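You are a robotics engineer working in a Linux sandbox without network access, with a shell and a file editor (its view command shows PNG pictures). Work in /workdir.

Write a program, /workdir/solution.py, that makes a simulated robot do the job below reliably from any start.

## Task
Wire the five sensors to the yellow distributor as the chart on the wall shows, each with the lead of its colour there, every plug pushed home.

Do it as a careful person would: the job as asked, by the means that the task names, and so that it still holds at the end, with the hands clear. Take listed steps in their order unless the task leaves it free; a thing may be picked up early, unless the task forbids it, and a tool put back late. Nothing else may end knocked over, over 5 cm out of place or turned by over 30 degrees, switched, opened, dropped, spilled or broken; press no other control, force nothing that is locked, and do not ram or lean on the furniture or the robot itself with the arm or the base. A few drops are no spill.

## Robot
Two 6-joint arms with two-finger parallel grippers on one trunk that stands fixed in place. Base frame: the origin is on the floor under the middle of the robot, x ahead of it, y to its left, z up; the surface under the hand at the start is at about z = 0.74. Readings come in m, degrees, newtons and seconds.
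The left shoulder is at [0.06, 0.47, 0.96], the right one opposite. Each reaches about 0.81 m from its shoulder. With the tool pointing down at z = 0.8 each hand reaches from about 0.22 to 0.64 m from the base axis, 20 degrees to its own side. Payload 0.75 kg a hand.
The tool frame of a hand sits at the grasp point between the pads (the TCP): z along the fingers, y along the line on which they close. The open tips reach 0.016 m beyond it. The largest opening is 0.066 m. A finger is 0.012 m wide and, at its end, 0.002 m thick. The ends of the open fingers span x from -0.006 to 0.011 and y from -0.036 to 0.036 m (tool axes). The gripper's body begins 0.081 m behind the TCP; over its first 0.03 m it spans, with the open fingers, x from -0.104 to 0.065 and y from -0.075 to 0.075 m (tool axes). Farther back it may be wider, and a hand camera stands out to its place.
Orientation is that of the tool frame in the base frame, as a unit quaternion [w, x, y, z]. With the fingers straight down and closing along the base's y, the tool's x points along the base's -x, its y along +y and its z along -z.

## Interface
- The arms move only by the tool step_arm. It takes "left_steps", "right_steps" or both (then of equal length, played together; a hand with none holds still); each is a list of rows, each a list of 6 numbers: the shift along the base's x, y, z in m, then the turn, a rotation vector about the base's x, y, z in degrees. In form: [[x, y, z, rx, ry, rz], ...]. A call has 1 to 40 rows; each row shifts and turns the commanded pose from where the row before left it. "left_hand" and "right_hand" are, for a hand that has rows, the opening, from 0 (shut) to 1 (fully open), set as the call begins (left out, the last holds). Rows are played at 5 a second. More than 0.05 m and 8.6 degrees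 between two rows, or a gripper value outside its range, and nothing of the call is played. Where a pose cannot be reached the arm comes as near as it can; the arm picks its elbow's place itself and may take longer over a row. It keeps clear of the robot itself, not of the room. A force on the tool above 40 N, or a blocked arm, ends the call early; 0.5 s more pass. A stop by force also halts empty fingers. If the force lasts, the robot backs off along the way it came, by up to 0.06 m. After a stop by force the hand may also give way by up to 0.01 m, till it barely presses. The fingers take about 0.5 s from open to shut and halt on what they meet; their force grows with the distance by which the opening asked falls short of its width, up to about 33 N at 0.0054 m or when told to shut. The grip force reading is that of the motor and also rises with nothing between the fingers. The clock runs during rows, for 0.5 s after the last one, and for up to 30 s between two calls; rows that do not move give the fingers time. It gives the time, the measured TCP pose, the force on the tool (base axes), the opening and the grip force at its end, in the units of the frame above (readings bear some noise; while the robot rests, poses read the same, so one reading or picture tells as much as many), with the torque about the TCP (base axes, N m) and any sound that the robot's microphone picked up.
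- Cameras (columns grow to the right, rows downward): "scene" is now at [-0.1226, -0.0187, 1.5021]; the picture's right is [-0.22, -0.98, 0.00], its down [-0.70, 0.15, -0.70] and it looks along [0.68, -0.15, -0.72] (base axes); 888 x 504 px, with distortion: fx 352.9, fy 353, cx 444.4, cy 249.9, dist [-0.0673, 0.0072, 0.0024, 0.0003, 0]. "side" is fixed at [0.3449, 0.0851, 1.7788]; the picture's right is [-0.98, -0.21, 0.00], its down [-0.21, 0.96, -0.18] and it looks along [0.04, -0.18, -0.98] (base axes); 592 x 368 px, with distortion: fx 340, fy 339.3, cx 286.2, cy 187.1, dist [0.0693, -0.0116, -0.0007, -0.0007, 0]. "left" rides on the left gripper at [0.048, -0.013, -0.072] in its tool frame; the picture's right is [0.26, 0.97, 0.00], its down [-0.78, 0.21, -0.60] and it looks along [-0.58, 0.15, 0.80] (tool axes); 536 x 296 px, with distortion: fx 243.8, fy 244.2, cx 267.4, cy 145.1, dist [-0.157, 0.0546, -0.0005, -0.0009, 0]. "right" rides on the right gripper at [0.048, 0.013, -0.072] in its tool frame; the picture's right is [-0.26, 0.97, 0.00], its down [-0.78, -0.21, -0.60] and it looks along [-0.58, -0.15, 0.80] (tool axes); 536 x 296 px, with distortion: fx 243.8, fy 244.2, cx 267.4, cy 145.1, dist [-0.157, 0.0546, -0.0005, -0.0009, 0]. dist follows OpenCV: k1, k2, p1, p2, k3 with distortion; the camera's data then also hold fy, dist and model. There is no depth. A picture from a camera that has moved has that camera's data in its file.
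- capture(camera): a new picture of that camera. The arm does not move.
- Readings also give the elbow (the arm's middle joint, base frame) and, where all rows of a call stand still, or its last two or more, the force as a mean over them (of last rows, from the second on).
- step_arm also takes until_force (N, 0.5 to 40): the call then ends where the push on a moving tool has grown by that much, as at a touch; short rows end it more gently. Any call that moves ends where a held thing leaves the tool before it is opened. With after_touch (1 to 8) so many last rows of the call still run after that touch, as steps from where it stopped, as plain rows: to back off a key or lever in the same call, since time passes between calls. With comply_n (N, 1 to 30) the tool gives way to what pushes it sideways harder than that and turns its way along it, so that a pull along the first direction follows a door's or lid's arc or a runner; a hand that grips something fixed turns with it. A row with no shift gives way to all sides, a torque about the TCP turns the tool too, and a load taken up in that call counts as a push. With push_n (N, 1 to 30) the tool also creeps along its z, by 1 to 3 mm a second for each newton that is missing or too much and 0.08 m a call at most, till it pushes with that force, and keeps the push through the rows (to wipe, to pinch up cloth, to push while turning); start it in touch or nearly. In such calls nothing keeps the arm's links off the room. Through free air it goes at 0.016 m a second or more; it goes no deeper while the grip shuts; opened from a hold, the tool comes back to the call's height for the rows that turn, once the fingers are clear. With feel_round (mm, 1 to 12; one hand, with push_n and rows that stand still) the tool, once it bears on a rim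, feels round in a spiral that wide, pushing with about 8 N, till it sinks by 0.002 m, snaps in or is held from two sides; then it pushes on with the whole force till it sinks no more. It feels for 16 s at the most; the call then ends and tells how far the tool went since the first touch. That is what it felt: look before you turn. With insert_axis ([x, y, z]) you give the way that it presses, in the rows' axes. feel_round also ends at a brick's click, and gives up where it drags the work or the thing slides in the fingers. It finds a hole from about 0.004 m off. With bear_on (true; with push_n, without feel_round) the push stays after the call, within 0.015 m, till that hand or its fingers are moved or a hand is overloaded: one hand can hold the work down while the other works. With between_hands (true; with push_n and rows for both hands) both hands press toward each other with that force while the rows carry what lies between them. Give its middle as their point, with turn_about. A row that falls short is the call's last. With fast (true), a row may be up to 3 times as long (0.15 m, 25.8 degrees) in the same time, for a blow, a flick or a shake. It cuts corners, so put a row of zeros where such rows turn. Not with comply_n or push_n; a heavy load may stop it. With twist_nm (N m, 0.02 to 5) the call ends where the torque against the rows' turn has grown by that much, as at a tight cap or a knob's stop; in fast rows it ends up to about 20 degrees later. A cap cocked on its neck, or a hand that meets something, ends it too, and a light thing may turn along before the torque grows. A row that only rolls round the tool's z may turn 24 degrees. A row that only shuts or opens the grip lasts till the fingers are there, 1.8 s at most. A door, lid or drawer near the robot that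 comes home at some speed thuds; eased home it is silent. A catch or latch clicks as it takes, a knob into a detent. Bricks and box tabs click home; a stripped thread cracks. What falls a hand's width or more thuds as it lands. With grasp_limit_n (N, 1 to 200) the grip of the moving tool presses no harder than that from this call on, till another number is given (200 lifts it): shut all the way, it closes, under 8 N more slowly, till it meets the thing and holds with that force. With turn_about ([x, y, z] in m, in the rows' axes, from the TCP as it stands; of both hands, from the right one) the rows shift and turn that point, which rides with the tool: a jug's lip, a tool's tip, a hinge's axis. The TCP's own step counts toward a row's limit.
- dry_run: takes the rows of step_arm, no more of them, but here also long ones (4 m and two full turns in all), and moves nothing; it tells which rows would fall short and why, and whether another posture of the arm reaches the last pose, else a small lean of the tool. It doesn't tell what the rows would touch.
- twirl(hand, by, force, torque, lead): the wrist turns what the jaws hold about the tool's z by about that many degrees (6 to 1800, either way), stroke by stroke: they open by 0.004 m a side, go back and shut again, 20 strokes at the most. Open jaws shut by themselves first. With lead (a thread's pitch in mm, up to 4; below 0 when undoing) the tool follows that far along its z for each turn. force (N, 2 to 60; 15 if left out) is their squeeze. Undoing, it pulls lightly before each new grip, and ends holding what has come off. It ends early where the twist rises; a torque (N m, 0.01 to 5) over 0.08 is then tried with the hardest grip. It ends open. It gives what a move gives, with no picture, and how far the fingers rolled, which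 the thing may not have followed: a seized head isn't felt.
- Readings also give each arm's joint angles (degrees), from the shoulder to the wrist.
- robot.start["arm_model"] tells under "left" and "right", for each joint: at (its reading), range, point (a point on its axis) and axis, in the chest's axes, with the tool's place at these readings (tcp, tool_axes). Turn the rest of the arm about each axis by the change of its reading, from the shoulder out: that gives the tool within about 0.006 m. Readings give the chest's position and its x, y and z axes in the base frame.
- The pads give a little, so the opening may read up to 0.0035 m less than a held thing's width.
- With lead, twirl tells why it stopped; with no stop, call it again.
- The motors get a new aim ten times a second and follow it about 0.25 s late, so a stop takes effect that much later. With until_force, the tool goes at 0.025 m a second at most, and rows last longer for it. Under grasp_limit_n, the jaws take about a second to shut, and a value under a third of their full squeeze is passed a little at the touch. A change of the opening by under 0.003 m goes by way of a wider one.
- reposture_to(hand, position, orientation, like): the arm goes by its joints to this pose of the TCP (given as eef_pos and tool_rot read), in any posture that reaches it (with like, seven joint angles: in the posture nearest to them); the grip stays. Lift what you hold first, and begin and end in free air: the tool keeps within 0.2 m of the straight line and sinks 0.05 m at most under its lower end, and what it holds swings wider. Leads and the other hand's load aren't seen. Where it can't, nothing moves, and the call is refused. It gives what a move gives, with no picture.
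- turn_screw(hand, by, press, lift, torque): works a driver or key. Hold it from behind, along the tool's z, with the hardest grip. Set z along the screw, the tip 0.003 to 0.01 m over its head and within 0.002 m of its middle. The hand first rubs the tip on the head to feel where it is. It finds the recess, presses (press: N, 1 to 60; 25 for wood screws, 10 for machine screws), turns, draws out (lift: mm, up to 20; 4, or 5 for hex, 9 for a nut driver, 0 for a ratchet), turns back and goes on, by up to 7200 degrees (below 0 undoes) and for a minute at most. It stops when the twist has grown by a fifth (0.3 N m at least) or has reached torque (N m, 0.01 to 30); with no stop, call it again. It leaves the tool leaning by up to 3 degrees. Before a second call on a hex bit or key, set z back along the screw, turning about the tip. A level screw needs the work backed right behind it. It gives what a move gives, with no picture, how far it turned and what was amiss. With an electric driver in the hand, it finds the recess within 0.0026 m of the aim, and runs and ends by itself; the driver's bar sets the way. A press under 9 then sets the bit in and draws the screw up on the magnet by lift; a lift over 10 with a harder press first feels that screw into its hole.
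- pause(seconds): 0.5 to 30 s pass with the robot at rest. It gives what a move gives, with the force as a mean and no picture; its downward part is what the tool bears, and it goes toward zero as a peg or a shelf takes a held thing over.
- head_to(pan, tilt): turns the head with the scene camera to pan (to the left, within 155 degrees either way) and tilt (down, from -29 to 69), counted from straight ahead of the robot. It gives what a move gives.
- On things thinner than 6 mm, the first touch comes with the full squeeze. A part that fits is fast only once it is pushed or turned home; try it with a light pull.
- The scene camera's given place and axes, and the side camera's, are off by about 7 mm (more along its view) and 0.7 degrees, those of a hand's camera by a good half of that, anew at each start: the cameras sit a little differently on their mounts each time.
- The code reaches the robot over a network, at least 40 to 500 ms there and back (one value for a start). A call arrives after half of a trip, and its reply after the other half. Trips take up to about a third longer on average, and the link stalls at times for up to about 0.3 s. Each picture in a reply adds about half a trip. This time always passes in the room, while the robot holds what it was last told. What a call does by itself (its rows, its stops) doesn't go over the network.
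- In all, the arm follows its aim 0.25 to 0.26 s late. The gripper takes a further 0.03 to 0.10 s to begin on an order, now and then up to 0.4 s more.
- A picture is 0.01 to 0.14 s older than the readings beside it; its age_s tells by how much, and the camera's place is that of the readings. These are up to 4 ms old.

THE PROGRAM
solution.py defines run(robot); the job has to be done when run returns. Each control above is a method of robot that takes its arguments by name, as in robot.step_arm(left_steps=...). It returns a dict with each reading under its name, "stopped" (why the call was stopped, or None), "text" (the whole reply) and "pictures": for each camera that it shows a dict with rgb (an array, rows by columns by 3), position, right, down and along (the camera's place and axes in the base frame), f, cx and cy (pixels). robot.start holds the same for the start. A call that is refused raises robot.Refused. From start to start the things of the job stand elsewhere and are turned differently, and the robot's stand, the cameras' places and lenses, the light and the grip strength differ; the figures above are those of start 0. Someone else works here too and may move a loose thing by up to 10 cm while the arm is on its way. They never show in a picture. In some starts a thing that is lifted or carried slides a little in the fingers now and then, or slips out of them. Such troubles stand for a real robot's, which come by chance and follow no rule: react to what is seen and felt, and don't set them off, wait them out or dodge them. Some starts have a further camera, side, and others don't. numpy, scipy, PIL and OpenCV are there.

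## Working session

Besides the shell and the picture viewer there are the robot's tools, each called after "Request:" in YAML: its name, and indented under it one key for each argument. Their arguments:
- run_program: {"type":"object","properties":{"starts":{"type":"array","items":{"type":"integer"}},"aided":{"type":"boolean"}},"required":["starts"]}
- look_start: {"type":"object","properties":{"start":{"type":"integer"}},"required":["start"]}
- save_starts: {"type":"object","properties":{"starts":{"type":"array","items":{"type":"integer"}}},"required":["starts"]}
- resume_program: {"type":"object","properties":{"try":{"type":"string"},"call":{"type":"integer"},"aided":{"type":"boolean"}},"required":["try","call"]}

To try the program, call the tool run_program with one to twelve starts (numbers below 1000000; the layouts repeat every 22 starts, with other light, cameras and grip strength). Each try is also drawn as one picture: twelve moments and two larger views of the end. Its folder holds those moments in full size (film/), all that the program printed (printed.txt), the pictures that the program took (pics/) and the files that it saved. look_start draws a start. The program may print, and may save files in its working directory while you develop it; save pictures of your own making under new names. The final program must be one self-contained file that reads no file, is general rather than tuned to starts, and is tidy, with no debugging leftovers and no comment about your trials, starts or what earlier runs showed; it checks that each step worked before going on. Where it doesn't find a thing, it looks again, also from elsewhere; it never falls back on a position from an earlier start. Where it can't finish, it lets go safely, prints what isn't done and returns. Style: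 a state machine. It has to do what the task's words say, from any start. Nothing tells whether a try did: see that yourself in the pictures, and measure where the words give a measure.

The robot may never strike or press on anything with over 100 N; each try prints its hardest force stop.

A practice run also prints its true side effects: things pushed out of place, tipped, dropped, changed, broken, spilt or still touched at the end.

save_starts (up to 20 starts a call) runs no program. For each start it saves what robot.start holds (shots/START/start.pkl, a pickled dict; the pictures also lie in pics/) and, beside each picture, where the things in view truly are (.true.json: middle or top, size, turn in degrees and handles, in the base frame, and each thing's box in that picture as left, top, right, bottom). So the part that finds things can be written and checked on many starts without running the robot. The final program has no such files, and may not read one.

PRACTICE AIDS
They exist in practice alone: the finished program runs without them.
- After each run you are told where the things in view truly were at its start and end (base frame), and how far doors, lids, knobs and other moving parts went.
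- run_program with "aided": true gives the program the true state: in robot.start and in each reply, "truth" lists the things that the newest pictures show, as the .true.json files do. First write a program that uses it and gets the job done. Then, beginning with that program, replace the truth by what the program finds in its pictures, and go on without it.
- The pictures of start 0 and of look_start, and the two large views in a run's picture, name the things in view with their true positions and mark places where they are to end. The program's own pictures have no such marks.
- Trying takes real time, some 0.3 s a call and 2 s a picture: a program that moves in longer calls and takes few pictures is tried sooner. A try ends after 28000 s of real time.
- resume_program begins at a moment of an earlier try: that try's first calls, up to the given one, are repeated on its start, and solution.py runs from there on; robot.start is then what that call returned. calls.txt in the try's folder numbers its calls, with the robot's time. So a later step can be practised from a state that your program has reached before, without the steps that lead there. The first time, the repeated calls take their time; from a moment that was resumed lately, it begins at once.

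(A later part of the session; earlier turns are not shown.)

```bash
cd /workdir; cp -r src tmp/src_v8; wc -l src/*.py; ls; cat dev/b2.sh; cat dev/brief.sh; ls tries 2>/dev/null | tail -30
```

```text
   226 src/1_geometry.py
   230 src/2_survey.py
   270 src/3_plugs.py
   404 src/4_motion.py
   407 src/5_skills.py
   159 src/6_plan.py
   395 src/7_job.py
  2091 total
build.py
dev
montage.py
pics
runs
shots
solution.py
src
start0
tmp
#!/bin/bash
awk -F'[][ ]' -v a=${2:-0} -v b=${3:-9999} '$2>=a && $2<=b' /workdir/runs/$1/log.txt | grep -v "== plan\|== take\|== find\|== aim\|== insert\|== carry\|== calib\|== recover\|near \|width\|grip error\|landing\|  truth\|seen \[[-0-9. ]*\] \[\]\|eased\|low look\|stand [0-9]\|stood\|mouths\|== straighten\|slide\|== guess\|== press\|== reseat\|== brush\|^\[[0-9 ]*\] \[\|   *standing [a-z]* \[0" | sed 's/Plug((//; s/, score=[-0-9.]*)//; s/[(),]//g; s/\[ /[/g; s/ stopped in row.*//; s/> the [a-z]* went: \[[^]]*\]/>/' | grep -v '>$' | awk '/hover/{print $1,"hover",$(NF-3),$(NF-2),$(NF-1),$NF;next}/depth/{d=$0;next}{if(d!=""){print d;d=""};print}' | cut -c1-105
#!/bin/bash
# brief.sh RUN from to
awk -F'[][ ]' -v a=${2:-0} -v b=${3:-9999} '$2>=a && $2<=b' /workdir/runs/$1/log.txt | grep -vE "depth|low look|near|width|eased|== plan|== take|== find|== carry|== insert|== reseat|== calibrate|== recover|mouths|  truth|^\[[0-9 ]*\] \[" | sed 's/Plug((//; s/, score=[-0-9.]*)//; s/[(),]//g; s/\[ /[/g; s/ stopped in row.*//; s/ the \(left\|right\) went//' | cut -c1-150
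```

```bash
cd /workdir; cat src/7_job.py
```

```text
# ---------------------------------------------------------------- the job

MOST_STEPS = 700
MOST_SETBACKS = 60
MOST_PRESSES = 3
MOST_TURNS = 4
PATIENCE = 4
STEEP_LEANS = np.radians([85, 75, 65, 55])


class Job:
    """The state machine.  Each state does one step, checks it and gives the next state."""

    def __init__(self, robot):
        self.cell = Cell(robot)
        self.wiring = {}
        self.setbacks = Counter()
        self.colour = self.planner = None
        self.socket = self.anchor = None    # where the plug in hand goes, and where the lead's other plug is in
        self.spots, self.plugs = [], []     # where to look for the lead's free plugs, and those found
        self.unsure = []                    # what may be such a plug, but doesn't show well
        self.plug = self.grip = self.then = None
        self.held = self.azimuth = self.mouth = self.other_end = None
        self.looks = 0                      # pictures taken in this search
        self.misses = self.turns = 0        # how often this plug has failed to go in, and has been straightened
        self.unplug_at = {}                 # after how many setbacks a half-finished lead is begun anew
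        self.uppermost = None               # the lead that was lifted last, and so lies over all others
        self.bare, self.lookouts = None, []  # the panel as it looked without plugs, from the head and from the hands
        self.doubtful, self.pressed = [], Counter()

    def run(self):
        state = self.survey
        for _ in range(MOST_STEPS):
            try:
                state = state()
            except Setback as setback:
                print(f"Setback: {setback}.")
                self.setbacks[self.colour] += 1
                state = self.recover
            if state is None or sum(self.setbacks.values()) > MOST_SETBACKS:
                break
        self.free_hands()
        for colour in LEAD_COLOURS:
            if not self.wiring or self.open_ends(colour):
                print(f"Not done: the {colour} lead is not plugged in at both ends.")
            elif set(self.wiring[colour]) & set(self.doubtful):
                print(f"Not done: a plug of the {colour} lead is not seen to be all the way in.")

    # Helpers

    @property
    def room(self):
        return self.cell.room

    @property
    def arm(self):
        return self.grip.arm

    @property
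    def upright(self):
        return straightened(self.held)

    def open_ends(self, colour):
        return [socket for socket in self.wiring[colour] if socket not in self.room.plugged]

    def aim_at(self, socket):
        other, = set(self.wiring[self.colour]) - {socket}
        self.socket, self.anchor = socket, other if other in self.room.plugged else None

    def note_hold(self):
        """Notes that the plug is in the hand, with the rest of its lead loose or plugged in."""
        self.misses = self.turns = 0
        if self.anchor is None:
            self.uppermost = self.colour
        else:
            self.arm.anchor = self.room.socket(self.anchor) + 0.037 * UP

    def fits_socket(self):
        """Whether the plug, as it is held or once it is straightened, can be pushed into its socket."""
        return (0.0165 < stands_out(self.upright) < 0.034 and 0.05 < tilt_of(self.held) < 1.72
                and insertion_options(self.arm, self.upright, self.socket)[1].max() > -0.2)

    def on_mouth(self):
        """The pose that sets the held plug's tip on the mouth of its socket."""
        axes = upright_axes(self.upright, self.azimuth)
        return self.mouth - axes @ self.held.tip, axes

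    def search_from(self, hints):
        """Sets the search going: first where the free plugs are thought to be, then all over the table."""
        low, high = self.room.table_corners()
        spots = grid([0.26, high[0] - 0.09], np.linspace(low[1] + 0.14, high[1] - 0.11, 6), [LYING_Z])
        if self.anchor is not None:
            if self.setbacks[self.colour] >= self.unplug_at[self.colour]:
                return self.unplug
            spots = spots[length(spots - self.room.socket(self.anchor)) < 0.33]
        centre = hints[0] if hints else self.room.socket(self.socket)
        self.spots = hints + sorted(spots, key=lambda spot: length(spot - centre))
        self.unsure, self.looks = [], 0
        return self.find

    def take_standing(self, socket, leans):
        """Grips the plug in a socket, which from then on counts as open; tells whether a plug was there."""
        self.colour = self.room.plugged.pop(socket)
        self.aim_at(socket)
        self.grip, self.azimuth = self.planner.standing_grip(socket, leans)
        debug("standing", self.arm.side, np.degrees([self.grip.lean, self.azimuth]))
        try:
            self.cell.use(self.arm)
            found = grip_standing(self.grip, socket, self.azimuth)
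        except Setback:
            self.room.plugged[socket] = self.colour
            raise
        self.held = self.grip.hold()
        self.other_end = self.room.socket(socket if self.anchor is None else self.anchor)
        if not found:
            self.pressed[socket] = 0
        return found

    def pull(self, socket):
        """Pulls the plug out of a socket; tells whether one was there."""
        if not self.take_standing(socket, [SLANT]):
            return False
        self.note_hold()
        self.arm.rise_to(self.arm.pose()[0][2] + 0.038)
        return True

    def free_hands(self):
        """Lays down what is held, opens the hands and takes them out of the way, as far as that goes."""
        for arm in self.cell.arms.values() if self.room else ():
            if arm.holding:
                with suppress(Setback):
                    place = self.planner.reseating_place(arm, arm.joints(), self.anchor, self.other_end)
                    if place is None:
                        arm.touch_down(0.3)
                    else:
                        lay_flat(Grip(arm), place, 0.9)
            with suppress(Setback):
                if arm.read("width") < 0.05 or arm.pose()[0][2] < 0.85:
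                    let_go(arm, 0.03 * (UP - arm.pose()[1][:, 2]))
                arm.rest()

    # States

    def survey(self):
        self.wiring = self.cell.survey()
        return self.calibrate

    def calibrate(self):
        for arm in sorted(self.cell.arms.values(), key=lambda arm: length(SHOULDER[arm.side] - self.room.socket(8))):
            if self.cell.calibration.agreeing(arm.side) < 5:
                self.cell.calibrate(arm)
        return self.choose if self.bare else self.memorise

    def memorise(self):
        """Notes how the empty sockets look from the places from which the plugs will be inspected."""
        self.lookouts = []
        for arm, joints in self.cell.lookouts():
            with suppress(Setback):
                self.lookouts.append((arm, joints, clear_mouths(self.cell.look_from(arm, joints), self.room)))
        self.bare = self.cell.overview()
        return self.choose

    def choose(self):
        """Checks that no plug has come out, and picks the next lead and socket.

        The leads go from left to right along the distributor, which keeps the hand out of the finished cables.
        One that gives trouble waits for the others, much sooner if it hasn't been lifted yet.
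        """
        waiting = [colour for colour in self.wiring if self.open_ends(colour)]
        if not waiting:
            return self.inspect
        view = self.cell.overview()
        empty = look_unchanged(self.bare, view, self.room.socket(slice(None)))
        self.doubtful = [socket for socket in self.room.plugged if empty[socket] and self.pressed[socket] < 2]
        if self.doubtful:
            return self.press
        self.colour = min(waiting, key=lambda colour: (self.setbacks[colour] // (12 if colour == self.uppermost else 3),
                                                       colour != self.uppermost, self.wiring[colour][1]))
        self.planner = Planner(self.cell, view, self.colour, self.setbacks[self.colour])
        hints = self.room.traces(deepcopy(view), self.colour)
        ends = self.open_ends(self.colour)
        if len(ends) == 2:
            ends = max(ends, ends[::-1], key=lambda order: self.planner.first_merit(*order, hints[0]))
        self.aim_at(ends[0])
        return self.search_from(hints)

    def find(self):
        """Looks for the lead's free plugs at the next spot; one that doesn't show well is tried after all spots."""
        if not self.spots:
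            return self.guess
        spot, wanted = self.spots.pop(0), len(self.open_ends(self.colour))
        view = self.cell.look_down(spot, (-0.4, 0.1)[self.looks % 2] + self.planner.chance())
        self.looks += 1
        seen = [] if view is None else plugs_round(self.room, view, self.colour, spot)
        debug("seen", spot[:2], [(plug.at(GRIP_STATION)[:2], round(float(plug.score), 2)) for plug in seen])
        self.plugs = [replace(plug, score=finger_room(view, plug)) for plug in seen[:wanted] if plug.score > 1]
        if len(self.plugs) == wanted:
            self.spots, self.unsure = self.spots[:max(3 - self.looks, 0)], []
        elif not self.plugs and seen and seen[0].score > 0.4:
            self.unsure.append(seen[0])
            if self.looks < 3:
                self.spots.insert(0, seen[0].at(GRIP_STATION))
        return self.plan if self.plugs else self.find

    def guess(self):
        """Goes for the likeliest of what may be a plug; failing that, begins a half-finished lead anew."""
        if self.unsure:
            self.plugs = [replace(max(self.unsure, key=lambda plug: plug.score + self.planner.chance()), score=0.5)]
            self.unsure = []
            return self.plan
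        if self.anchor is not None and self.colour == self.uppermost:
            return self.unplug
        raise Setback(f"no plug of the {self.colour} lead is found where it can be gripped")

    def plan(self):
        """Chooses a plug and a grip: one that can take it to its socket, else one that leads to such a grip."""
        for self.plug, self.grip, suits in self.planner.grips(self.plugs, self.socket)[:12]:
            self.other_end = self.plug.at(0.15) if self.anchor is None else self.room.socket(self.anchor)
            self.then = self.carry if suits else self.hand_on
            joints = self.grip.joints(self.plug)
            if suits or self.planner.handing_place(self.grip.squared(), joints, self.anchor, self.socket):
                return self.take
        return self.find

    def take(self):
        debug("take", self.arm.side, np.degrees([self.grip.lean, self.grip.skew]), self.grip.flipped, self.plug, self.then.__name__)
        self.cell.use(self.arm)
        self.plug = approach_plug(self.grip, self.colour, self.plug)
        self.held = shut_on_plug(self.grip, self.colour, self.plug)
        self.grip = self.grip.squared()
        self.note_hold()
        return self.then

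    def reseat(self):
        """Mends a bad hold: lays the plug flat with the hand at a slant, loosens the grip and shuts it."""
        place = self.planner.reseating_place(self.arm, self.arm.joints(), self.anchor, self.other_end)
        if place is None:
            raise Setback(f"there is no place to turn the {self.colour} plug in the fingers")
        debug("reseat at", place)
        self.grip = Grip(self.arm)
        self.planner.use(place)
        lay_flat(self.grip, place, 0.82 if length(place.tip - self.arm.pose()[0]) < 0.1 else 0.9)
        if grip_anew(self.grip):
            self.held = held_plug(self.arm, self.arm.look(), self.colour, self.grip.hold(), 0.005)
            debug("reseated", self.held.tip * 1e3, self.held.direction, self.held.score, stands_out(self.held), self.arm.read("gripper_force"))
            if self.fits_socket():
                self.turns = 0
                return self.carry
        let_go(self.arm, 0.04 * UP)
        self.setbacks[self.colour] += 1
        return self.search_from([place.at(GRIP_STATION)])

    def hand_on(self):
        """Leaves the plug where the other arm, or another grip, can take it."""
        place = self.planner.handing_place(self.grip, self.arm.joints(), self.anchor, self.socket)
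        if place is None:
            raise Setback(f"there is no place to leave the {self.colour} plug")
        debug("hand on at", place)
        self.planner.use(place)
        floor = 0.9
        if self.anchor is None:
            start, free = self.planner.hanging(self.arm, place.at(0.25), self.grip.pose(place)[1],
                                               -0.055 * place.direction - 0.325 * UP)
            if free:
                trail(self.arm, start, self.grip.joints(place, 0.04))
                floor = 0.0
        lay_flat(self.grip, place, floor)
        let_go(self.arm, 0.04 * UP)
        return self.search_from([place.at(GRIP_STATION)])

    def carry(self):
        """Takes the held plug, turned upright, over its socket."""
        azimuths, ease = insertion_options(self.arm, self.upright, self.socket)
        axes = upright_axes(self.upright, azimuths)
        goals = inverse(self.arm.side, self.room.socket(self.socket) + 0.03 * UP - axes @ self.upright.tip, axes)
        turn = np.nan_to_num(np.abs(goals - self.arm.joints()).max(-1))
        costs = (3 * hindrance(self.arm, self.upright, self.socket, azimuths) - np.minimum(ease, 0.7) + 0.1 * turn
                 + 0.2 * np.abs(azimuths - self.planner.chance()))
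        best = costs.argmin()
        self.azimuth = azimuths[best]
        debug("carry", np.degrees(self.azimuth), ease[best], costs[best], np.degrees(goals[best] - self.arm.joints()))
        if ease[best] < -0.3:
            return self.reseat
        if self.anchor is None:
            second, = set(self.wiring[self.colour]) - {self.socket}
            place, start = self.planner.landing(self.arm, self.upright, self.azimuth, self.socket, second)
            debug("landing", place)
            trail(self.arm, start, goals[best])
            self.other_end = place.at(GRIP_STATION)
        else:
            self.arm.travel(goals[best], floor=0.9, stride=0.025)
        self.then = self.insert
        return self.aim

    def aim(self):
        """Brings the plug just over its socket, and sees how it is held and where the mouth is."""
        self.held = held_plug(self.arm, self.arm.look(), self.colour, self.held)
        debug("hover", self.held.tip * 1e3, self.held.direction, self.held.score, np.degrees([self.azimuth, tilt_of(self.held)]), stands_out(straightened(self.held)) * 1e3)
        if self.fits_socket():
            azimuths, ease = insertion_options(self.arm, self.upright, self.socket)
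            self.azimuth = azimuths[(np.minimum(ease, 0.3) - 0.8 * np.abs(azimuths - self.azimuth)).argmax()]
            self.held, self.mouth, clear = line_up(self.arm, self.colour, self.held, self.socket, self.azimuth)
            if clear and self.misses == 1:
                self.then = self.insert
        if not self.fits_socket() or leans(self.held) and self.turns == MOST_TURNS:
            self.setbacks[self.colour] += 1
            return self.reseat
        return self.straighten if leans(self.held) else self.then

    def straighten(self):
        """Turns a leaning plug upright in the fingers."""
        self.turns += 1
        stand_up(self.arm, self.held, *self.on_mouth())
        self.held = self.upright
        return self.aim

    def insert(self):
        """Sets the pin over the hole, feels for it if need be, and pushes till the plug snaps in."""
        start, axes = self.on_mouth()
        start += (0.0, 0.0, -0.002, 0.0, 0.002)[self.misses] * heading(self.azimuth)
        self.arm.settle(start + 0.004 * UP, axes, 0.001)
        if push_home(self.arm, start):
            return self.release
        self.arm.rise_to(start[2] + 0.028)
        self.misses += 1
        if self.misses == 5:
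            raise Setback(f"the {self.colour} plug doesn't go in")
        self.planner.setbacks += 1
        self.then = self.brush
        return self.carry if self.misses == 3 else self.aim

    def brush(self):
        """Clears the socket of any cable that would get under the plug."""
        brush_socket(self.arm, *self.on_mouth())
        self.then = self.insert
        return self.aim

    def release(self):
        self.room.plugged[self.socket] = self.colour
        self.unplug_at[self.colour] = self.setbacks[self.colour] + PATIENCE
        back_off(self.arm)
        if not self.open_ends(self.colour):
            return self.choose
        self.aim_at(*self.open_ends(self.colour))
        return self.search_from([self.other_end])

    def unplug(self):
        """Pulls the plugged end out again, so that the lead can be lifted and its free plug laid anew."""
        self.setbacks[self.colour] += 1
        self.planner.setbacks += 1
        self.unplug_at[self.colour] = self.setbacks[self.colour] + PATIENCE
        return self.carry if self.pull(self.anchor) else self.choose

    def inspect(self):
        """Measures, from all lookouts together, how far each plug stands over its seat."""
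        looks = {socket: [] for socket in self.room.plugged}
        for arm, joints, mouths in self.lookouts:
            with suppress(Setback):
                view = self.cell.look_from(arm, joints)
                for socket in looks.keys() & mouths.keys():
                    looks[socket].append((view, mouths[socket]))
        self.doubtful = [socket for socket in looks
                         if not is_home(looks[socket], self.room.plugged[socket], self.pressed[socket])]
        debug("doubtful", self.doubtful, list(looks))
        return self.press if any(self.pressed[socket] < MOST_PRESSES for socket in self.doubtful) else None

    def press(self):
        """Grips the next doubtful plug from above and pushes it home again; in the end it is plugged in anew."""
        self.doubtful = [socket for socket in self.doubtful if self.pressed[socket] < MOST_PRESSES]
        if not self.doubtful:
            return self.choose
        socket = self.doubtful.pop()
        self.pressed[socket] += 1
        if self.pressed[socket] == MOST_PRESSES:
            self.then = self.brush
            return self.aim if self.pull(socket) else self.choose
        if self.take_standing(socket, STEEP_LEANS):
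            self.room.plugged[socket] = self.colour
            debug("press from", self.arm.pose()[0] * 1e3)
            push_down(self.arm, 8)
            debug("pressed", self.arm.pose()[0] * 1e3)
            back_off(self.arm)
        return self.press

    def recover(self):
        self.free_hands()
        if not self.wiring:
            return self.survey
        return self.calibrate


def run(robot):
    Job(robot).run()
```

```bash
cd /workdir; cat src/4_motion.py
```

```text
# ---------------------------------------------------------------- moving

def box_distance(points, boxes):
    """Distance from each point to the nearest of the boxes (low, high); negative inside."""
    nearest = np.full(points.shape[:-1], np.inf)
    for low, high in boxes:
        outside = np.maximum(np.array(low) - points, points - np.array(high))
        nearest = np.minimum(nearest, length(np.maximum(outside, 0)) + np.minimum(outside.max(-1), 0))
    return nearest


class Room:
    """What lies round the arms and what they have to keep clear of."""

    STAND = ((-1, -1, 0), (0.186, 1, 0.837))
    PLATE = ((-0.05, -0.162, TABLE_Z - 0.1), (0.146, 0.162, 0.749))

    def __init__(self, calibration, table_low, table_high):
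        """The table's corners are counted from the panel."""
        self.calibration = calibration
        self.low, self.high = table_low, table_high
        self.plugged = {}

    def socket(self, socket):
        return self.calibration.from_panel(SOCKETS[socket])

    def table_corners(self):
        panel = self.calibration.values[:2]
        return np.array([0.2, panel[1] + self.low[1] - 0.05]), panel + self.high + [0, 0.02]

    def fittings(self):
        """Boxes round the distributor, the sensors and the standing plugs, counted from the panel."""
        boxes = [((0.086, -0.104, TABLE_Z), (0.133, 0.104, SOCKETS[0, 2]))]
        boxes += [((-0.026, y - 0.018, TABLE_Z), (0.017, y + 0.018, z)) for _, y, z in SOCKETS[SENSORS]]
        return boxes + [(SOCKETS[k] - [0.006, 0.006, 0.02], SOCKETS[k] + [0.006, 0.006, 0.038]) for k in self.plugged]

    def distance(self, points):
        wall = self.high[0]
        walls = [((wall, -2, 0), (2, 2, 3)), ((wall - 0.02, -2, 1.08), (2, 2, 3)),
                 ((-2, -2, 0), (2, self.low[1] - 0.03, 0.83)), ((wall - 0.2, -2, 0), (2, self.low[1] - 0.05, 1.05))]
        near_panel = box_distance(self.calibration.to_panel(points), walls + self.fittings() + [self.PLATE])
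        return np.minimum(np.minimum(near_panel, box_distance(points, [self.STAND])), points[..., 2] - TABLE_Z + 0.004)

    def off_plate(self, points):
        """Level distance from the panel's plate; negative over it."""
        return box_distance(self.calibration.to_panel(points) * [1, 1, 0] + (TABLE_Z - 0.05) * UP, [self.PLATE])

    def table_space(self, points):
        """Distance from points on the table to its edges, the robot's stand and the panel."""
        local = self.calibration.to_panel(points)
        return np.min([points[..., 0] - self.STAND[1][0], self.high[0] - local[..., 0], self.high[1] - local[..., 1],
                       local[..., 1] - self.low[1], self.off_plate(points)], axis=0)

    def clearance(self, side, joints, opening):
        """Free space round the hand and forearm at each of these postures."""
        joints = np.nan_to_num(joints)
        centres, radii = arm_spheres(side, joints, opening)
        # The robot shuns its own stand by its readings, whatever their errors.
        as_read = arm_spheres(side, joints - self.calibration.joint_errors(side, joints), opening)[0]
        return (np.minimum(self.distance(centres), box_distance(as_read, [self.STAND])) - radii).min(-1)

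    def tangle(self, side, joints, opening):
        """What share of the hand is among the cables of the finished leads at each of these postures."""
        leads = [(a, b) for a, b in product(self.plugged, repeat=2) if a < b and self.plugged[a] == self.plugged[b]]
        arches = [(spot - 0.03, spot + [0.03, 0.03, 0.095]) for ends in leads
                  for spot in np.linspace(*SOCKETS[list(ends)], 4)]
        centres, radii = arm_spheres(side, np.nan_to_num(joints), opening)
        return np.clip((radii - box_distance(self.calibration.to_panel(centres), arches)) / 0.03, 0, 1).mean(-1)

    def plugs_in(self, view, colour, low, high):
        """The plugs of this colour that the picture shows lying within the rectangle, the likeliest first."""
        for box in self.fittings() + [((-0.05, -0.162, TABLE_Z), self.PLATE[1])] * (colour == "grey"):
            view.hide(self.calibration.from_panel(grid(*np.transpose(box))))
        table_low, table_high = self.table_corners()
        edge = np.array(self.STAND[1])
        shadow = edge[0] + (edge[0] - view.position[0]) * (edge[2] - LYING_Z) / max(view.position[2] - edge[2], 0.01)
        table_low[0] = max(table_low[0], shadow + 0.005)
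        plugs = lying_plugs(view, colour, np.maximum(low[:2], table_low), np.minimum(high[:2], table_high))
        return [self.resting(view, plug) for plug in plugs]

    def traces(self, view, colour):
        """Where a picture from afar suggests plugs of this colour, or failing that its cable."""
        low, high = self.table_corners()
        low = np.array([0.24, low[1]])
        plugs = self.plugs_in(view, colour, low, high)
        points = level_grid(low + [0.01, 0.08], high - [0.015, 0.05], LYING_Z, 0.002)
        amount = cv2.GaussianBlur(view.sample(points, surface_layers(view)[colour] * view.visible), (0, 0), 15)
        densest = points.reshape(-1, 3)[amount.argmax()]
        return [plug.at(GRIP_STATION) for plug in plugs[:2] if plug.score > 0.3] + [densest]

    def resting(self, view, plug):
        """Lifts the ends of a plug, taken to lie on the table, along the lines of sight where the plate is there."""
        ends = np.array([plug.at(0.012), plug.at(0.034)])
        lifted = ends + (view.position - ends) * (self.PLATE[1][2] - TABLE_Z) / (view.position[2] - LYING_Z)
        front, rear = np.where(self.off_plate(lifted)[:, None] < 0, lifted, ends)
        return Plug(front + 0.012 * unit(front - rear), unit(front - rear), plug.score)


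class Arm:
    """One arm.  Poses and joint angles given to it and by it are true ones, corrected by the calibration."""

    def __init__(self, cell, side):
        self.cell, self.side = cell, side
        self.holding = False
        self.anchor = None

    def read(self, name):
        return self.cell.readings[f"{self.side}_{name}"]

    def read_joints(self):
        sign = -1 if self.side == "left" else 1
        return np.radians(np.delete(self.read("joint angles"), 2) * [sign, 1, 1, sign, 1, sign])

    def errors(self, joints):
        return self.cell.calibration.joint_errors(self.side, joints)

    def joints(self):
        return self.read_joints() + self.errors(self.read_joints())

    def pose(self):
        tcp, axes, _ = forward(self.side, self.joints())
        return tcp + self.read("eef_pos") - forward(self.side, self.read_joints())[0], axes

    def play(self, rows, opening=None, **options):
        """Plays rows; tells whether they were stopped."""
        if opening is not None:
            options[f"{self.side}_hand"] = opening / FULL_OPENING
        parts = np.maximum(length(rows[:, :3]) / 0.048, length(rows[:, 3:]) / 8.4).astype(int) + 1
        rows = np.repeat(rows / parts[:, None], parts, axis=0)
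        for first in range(0, len(rows), 40):
            options[f"{self.side}_steps"] = rows[first:first + 40].tolist()
            stopped = self.cell.call("step_arm", **options)["stopped"]
            if self.holding and self.read("width") < 0.007:
                self.holding = False
                raise Setback(f"the plug slipped out of the {self.side} hand")
            if stopped:
                return True
        return False

    def hold(self, rows, opening=None, **options):
        return self.play(np.zeros((rows, 6)), opening, **options)

    def shift(self, offset, stride=0.02, **options):
        count = int(length(offset) / stride) + 1
        return self.play(np.tile(np.concatenate([offset / count, np.zeros(3)]), (count, 1)), **options)

    def rows(self, way, stride=0.035):
        return rows_along(self.side, way - self.errors(way), stride)

    def follow(self, way, stride=0.035, **options):
        if self.play(self.rows(way, stride), **options):
            raise Setback(f"the {self.side} arm was stopped on its way")

    def touch_down(self, reach, level=np.inf):
        """Goes down till the hand, or what it holds, bears on something; short of the level it presses harder first."""
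        for force in (5, 5, 5, 8, 12):
            before = self.pose()[0][2]
            stopped = self.shift(-reach * UP, stride=0.004, until_force=force)
            height = self.pose()[0][2]
            if stopped and before - height < 0.002 and height < level:
                return
            reach = 0.012 + max(height - level, 0)

    def rise_to(self, level):
        """Goes straight up to about this level, however far the hand's aim was below it."""
        for _ in range(3):
            if (rest := level - self.pose()[0][2]) > 0.011:
                self.shift(rest * UP, stride=0.006)

    def raised(self, joints, height, back=0.0):
        """The posture with the TCP as far toward this height, and back toward the robot, as the arm gets it."""
        tcp, axes, _ = forward(self.side, joints)
        trials = inverse(self.side, tcp + np.linspace(1, 0, 6)[:, None] * [-back, 0, max(height - tcp[2], 0)], axes)
        usable = (joint_room(trials) > min(joint_room(joints), -0.06) - 0.02) & (np.abs(trials - joints).max(-1) < 1.5)
        return trials[usable.argmax()] if usable.any() else joints

    def detours(self, start, goal, floor):
        """Postures to go through so that the hand rises to the floor's height before it crosses, plain ones first."""
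        for height, back in grid([floor, floor + 0.05, floor - 0.04], [0.0, 0.05]):
            first, last = self.raised(start, height, back), self.raised(goal, height, back)
            yield first, last
            yield first, self.raised(sweep(self.side, first, last, 3)[1], height + 0.03, 0.05), last
        random = np.random.default_rng(0)
        for scatter in np.linspace(0.1, 0.6, 120):
            first, last = (self.raised(joints, floor - random.uniform(0, 0.1), random.uniform(-0.03, 0.08))
                           for joints in (start, goal))
            middle = first + random.uniform(0.2, 0.8) * (last - first) + scatter * random.standard_normal(6)
            if joint_room(middle) > 0 and forward(self.side, middle)[0][2] > floor - 0.06:
                yield first, middle, last

    def free_ways(self, start, goal, floor):
        """Ways to the goal that are free and on which a lead that is plugged in at the anchor stays slack."""
        width, room = self.read("width"), self.cell.room
        at_ends = room.clearance(self.side, np.array([start, goal]), width)
        for stops in self.detours(start, goal, floor):
            stops = (start, *stops, goal)
            way = np.concatenate([sweep(self.side, a, b, 30) for a, b in zip(stops, stops[1:])])
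            tcp = forward(self.side, way)[0]
            spans = np.zeros(2) if self.anchor is None else length(tcp - self.anchor)
            needed = np.min([ends - 0.003 + 0.1 * length(tcp - tcp[k]) for k, ends in zip((0, -1), at_ends)], axis=0)
            if (spans.max() < max(spans[0], spans[-1], 0.24) + 0.012
                    and (room.clearance(self.side, way, width) > np.minimum(needed, 0.012)).all()):
                yield way

    def route(self, goal, floor, start=None):
        """The plainest free way to the goal, unless one of the next few brushes much less cable."""
        if not np.isfinite(goal).all():
            raise Setback(f"the pose is out of the {self.side} arm's reach")
        best, least = None, np.inf
        for way in islice(self.free_ways(self.joints() if start is None else start, goal, floor), 8):
            brushing = length(np.diff(way, axis=0)) @ self.cell.room.tangle(self.side, way[1:], self.read("width"))
            if brushing < 0.75 * least:
                best, least = way, brushing
            if least < 0.003:
                break
        if best is None:
            raise Setback(f"there is no free way for the {self.side} arm")
        return best

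    def travel(self, goal, floor=0.95, stride=0.035, **options):
        """Goes to a posture by a free way; if it is stopped or falls short, it goes on from there, slowly."""
        stops = 0
        for pace in (1.0, 0.5, 0.5):
            stopped = self.play(self.rows(self.route(goal, floor), pace * stride), **options)
            if not stopped and length(self.pose()[0] - forward(self.side, goal)[0]) < 0.045:
                return
            debug("not arrived", stopped, length(self.pose()[0] - forward(self.side, goal)[0]))
            stops += stopped
            if stops == 2:
                break
        raise Setback(f"the {self.side} arm doesn't get through")

    def rest_joints(self):
        return inverse(self.side, np.array([0.3, SHOULDER[self.side][1], 1.03]), tool_axes(0.0, 0.0))

    def rest(self):
        if np.abs(self.joints() - self.rest_joints()).max() > 0.1:
            self.travel(self.rest_joints())

    def settle(self, tcp, axes, tolerance, **options):
        """Comes down on a pose closely.

        Friction leaves each joint behind its aim, but always by the same amount when it arrives from the same side.
        So the arm backs up and comes down again with its aim corrected, until it is there.
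        """
        goal = inverse(self.side, tcp, axes)
        rise = inverse(self.side, tcp + 0.012 * UP, axes) - goal
        if not np.isfinite(rise).all() or np.abs(goal - self.joints()).max() > 1.2:
            raise Setback(f"the pose is out of the {self.side} arm's reach")
        above = goal + np.copysign(np.maximum(np.abs(rise), np.radians([0.9, 0.6, 0.8, 1.5, 1.5, 1.5])), rise)
        for attempt in range(4):
            here, turn = self.pose()
            if attempt and length(here - tcp) < tolerance and np.abs(turn - axes).max() < 0.02:
                break
            now = self.joints()
            stops = np.concatenate([np.linspace(now, above, int(length(tcp - here) / 0.015) + 2),
                                    np.linspace(above, goal, 4)[1:]])
            rows = rows_between(*forward(self.side, stops - self.errors(stops))[:2])
            rows[0, :3] -= here - forward(self.side, now)[0]
            if self.play(np.concatenate([rows, np.zeros((1, 6))]), **options):
                raise Setback(f"the {self.side} hand met something")
        if length(self.pose()[0] - tcp) > 0.015:
            raise Setback(f"the {self.side} hand doesn't get to its pose")

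    def mount(self, view):
        """Where the readings put the camera of this picture, in the tool's axes."""
        tcp, axes, _ = forward(self.side, self.read_joints())
        return (view.position - tcp) @ axes, axes.T @ view.axes

    def look(self):
        """A picture from the hand's camera, with the camera's true place."""
        view = View(self.cell.call("capture", camera=self.side)["pictures"][self.side])
        view.mount = self.mount(view)
        view.position, view.axes = self.cell.calibration.camera(self.side, self.read_joints(), view.mount)
        hide_fingers(view, *self.pose(), self.read("width"))
        return view

    def viewpoints(self, target, distances, tilts, aim):
        """Free postures from which the camera sees the target along the aim (tool axes): joints, tilts, distances."""
        options = grid(np.radians(np.arange(-180, 180, 15)), np.radians(tilts), distances)
        axes = tool_axes(options[:, 0], options[:, 1])
        mirror = np.array([1, -1 if self.side == "left" else 1, 1])
        in_tool = HAND_CAMERA[self.side] + options[:, 2:] * unit(mirror * aim)
        tcp = target - turned(axes, in_tool)
        joints = inverse(self.side, tcp, axes)
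        usable = np.flatnonzero((joint_room(joints) > 0.02) & (tcp[:, 2] > TABLE_Z + 0.05))
        usable = usable[self.cell.room.clearance(self.side, joints[usable], FULL_OPENING) > 0.025]
        return joints[usable], options[usable, 1], options[usable, 2]


class Cell:
    """The robot with what it knows of its surroundings."""

    def __init__(self, robot):
        self.robot = robot
        self.readings = robot.start
        self.arms = {side: Arm(self, side) for side in SIDES}
        self.calibration = Calibration(np.zeros(2), 0.0)
        self.room = None
        self.sounds = []

    def call(self, name, **arguments):
        try:
            reply = getattr(self.robot, name)(**arguments)
        except self.robot.Refused as refusal:
            raise Setback(f"{name} was refused: {refusal}") from refusal
        if "left_eef_pos" in reply:
            self.readings = reply
        self.sounds += [sound for sound in ("snap", "pop") if sound in str(reply.get("heard"))]
        return reply

    def use(self, arm):
        """Gets the other arm out of the way."""
        for other in self.arms.values():
            if other is not arm:
                other.rest()

    def scene(self, pan, tilt):
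        """A picture from the head, moved by the error with which the head first saw the panel."""
        self.call("head_to", pan=pan, tilt=tilt)
        view = View(self.call("capture", camera="scene")["pictures"]["scene"])
        view.position[:2] += (self.calibration.values - self.calibration.guess)[:2]
        return view

    def overview(self):
        """A picture of the table from the head, with both arms out of the way."""
        self.use(None)
        return self.scene(-6, 48)

    def look_from(self, arm, joints):
        self.use(arm)
        arm.travel(joints, opening=FULL_OPENING)
        arm.hold(1)
        return arm.look()

    def look_down(self, spot, tilt):
        """A picture of a spot on the table from the hand that gets there most easily with about this tilt, or None."""
        options = []
        for arm in self.arms.values():
            joints, tilts, distances = arm.viewpoints(spot, [0.22, 0.27], range(-40, 41, 16), (-0.44, -0.13, 0.89))
            costs = (2 * np.abs(tilts - tilt) + 0.4 * length(joints - arm.joints()) - 2 * distances
                     + 30 * self.room.tangle(arm.side, joints, FULL_OPENING))
            options += zip(costs, [arm] * len(costs), joints)
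        return self.look_from(*min(options, key=lambda option: option[0])[1:]) if options else None

    def lookouts(self):
        """Arms and postures for oblique pictures of both rows of sockets, with the hand over the cables to come."""
        wanted = [(SOCKETS[PORTS].mean(0), bearing, 0.91) for bearing in (-0.5, 0.0, 0.5)]
        wanted += [(SOCKETS[k], bearing, 0.86) for k in (7, 9) for bearing in (-0.35, 0.35)]
        chosen = []
        for place, bearing, lowest in wanted:
            spot, options = self.calibration.from_panel(place + 0.012 * UP), []
            for arm in self.arms.values():
                joints, tilts, distances = arm.viewpoints(spot, np.arange(0.18, 0.3, 0.015), [18, 24, 30, 36],
                                                          (-0.31, -0.09, 0.95))
                tcp, axes, _ = forward(arm.side, joints)
                costs = (3 * length(unit(axes[..., 2] * [1, 1, 0]) - heading(bearing)) - np.sin(tilts + 0.3) / distances
                         + 60 * np.maximum(lowest - tcp[:, 2], 0) - np.minimum(joint_room(joints), 0.3))
                options += zip(costs, [arm] * len(costs), joints)
            chosen += [min(options, key=lambda option: option[0])[1:]] if options else []
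        return sorted(chosen, key=lambda lookout: lookout[0].side)

    def survey(self):
        """Finds the panel and the table; gives the wiring on the chart."""
        for arm in self.arms.values():
            arm.follow(sweep(arm.side, arm.joints(), arm.rest_joints()), opening=FULL_OPENING)
        for pan, tilt in ((-6, 46), (-6, 36), (10, 50), (-22, 50), (0, 58)):
            view = self.scene(pan, tilt)
            distributor = find_distributor(view)
            if distributor is None:
                continue
            middle, along = distributor
            yaw = np.arctan2(-along[0], along[1])
            panel_at = middle - 0.1 * heading(yaw)
            low, high = find_table(view, panel_at)
            wiring = read_chart(view, high[0], panel_at[1])
            if wiring:
                self.calibration = Calibration(panel_at, yaw)
                self.room = Room(self.calibration, low - panel_at[:2], high - panel_at[:2])
                return wiring
        raise Setback("the distributor or the chart can't be seen")

    def calibrate(self, arm):
        """Looks at the sockets from postures that differ as much as they can, until enough pictures agree."""
        middle = self.calibration.from_panel(np.array([0.055, 0.0, 0.775]))
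        joints, tilts, _ = arm.viewpoints(middle, [0.19, 0.24, 0.3], [-35, -15, 5, 20, 35, 50], (-0.36, -0.1, 0.93))
        chosen = [np.argmin(np.abs(tilts) + 0.2 * length(joints - arm.joints()))]
        weighted = joints * [1.5, 1.5, 1.5, 1, 1.5, 0.6]
        while len(chosen) < min(14, len(joints)):
            chosen.append(length(weighted[:, None] - weighted[chosen]).min(1).argmax())
        for batch in (chosen[:1], chosen[1:8], chosen[8:]):
            while batch and self.calibration.agreeing(arm.side) < 7:
                nearest = min(batch, key=lambda k: length(joints[k] - arm.joints()))
                batch.remove(nearest)
                arm.travel(joints[nearest], floor=0.88)
                arm.hold(1)
                view = arm.look()
                rings = find_rings(view, self.calibration.from_panel(SOCKETS))
                self.calibration.add(Sighting(arm.side, arm.read_joints(), view.mount, rings))
        arm.rest()
        if self.calibration.agreeing(arm.side) < 5:
            raise Setback(f"the {arm.side} camera doesn't find the sockets")
```

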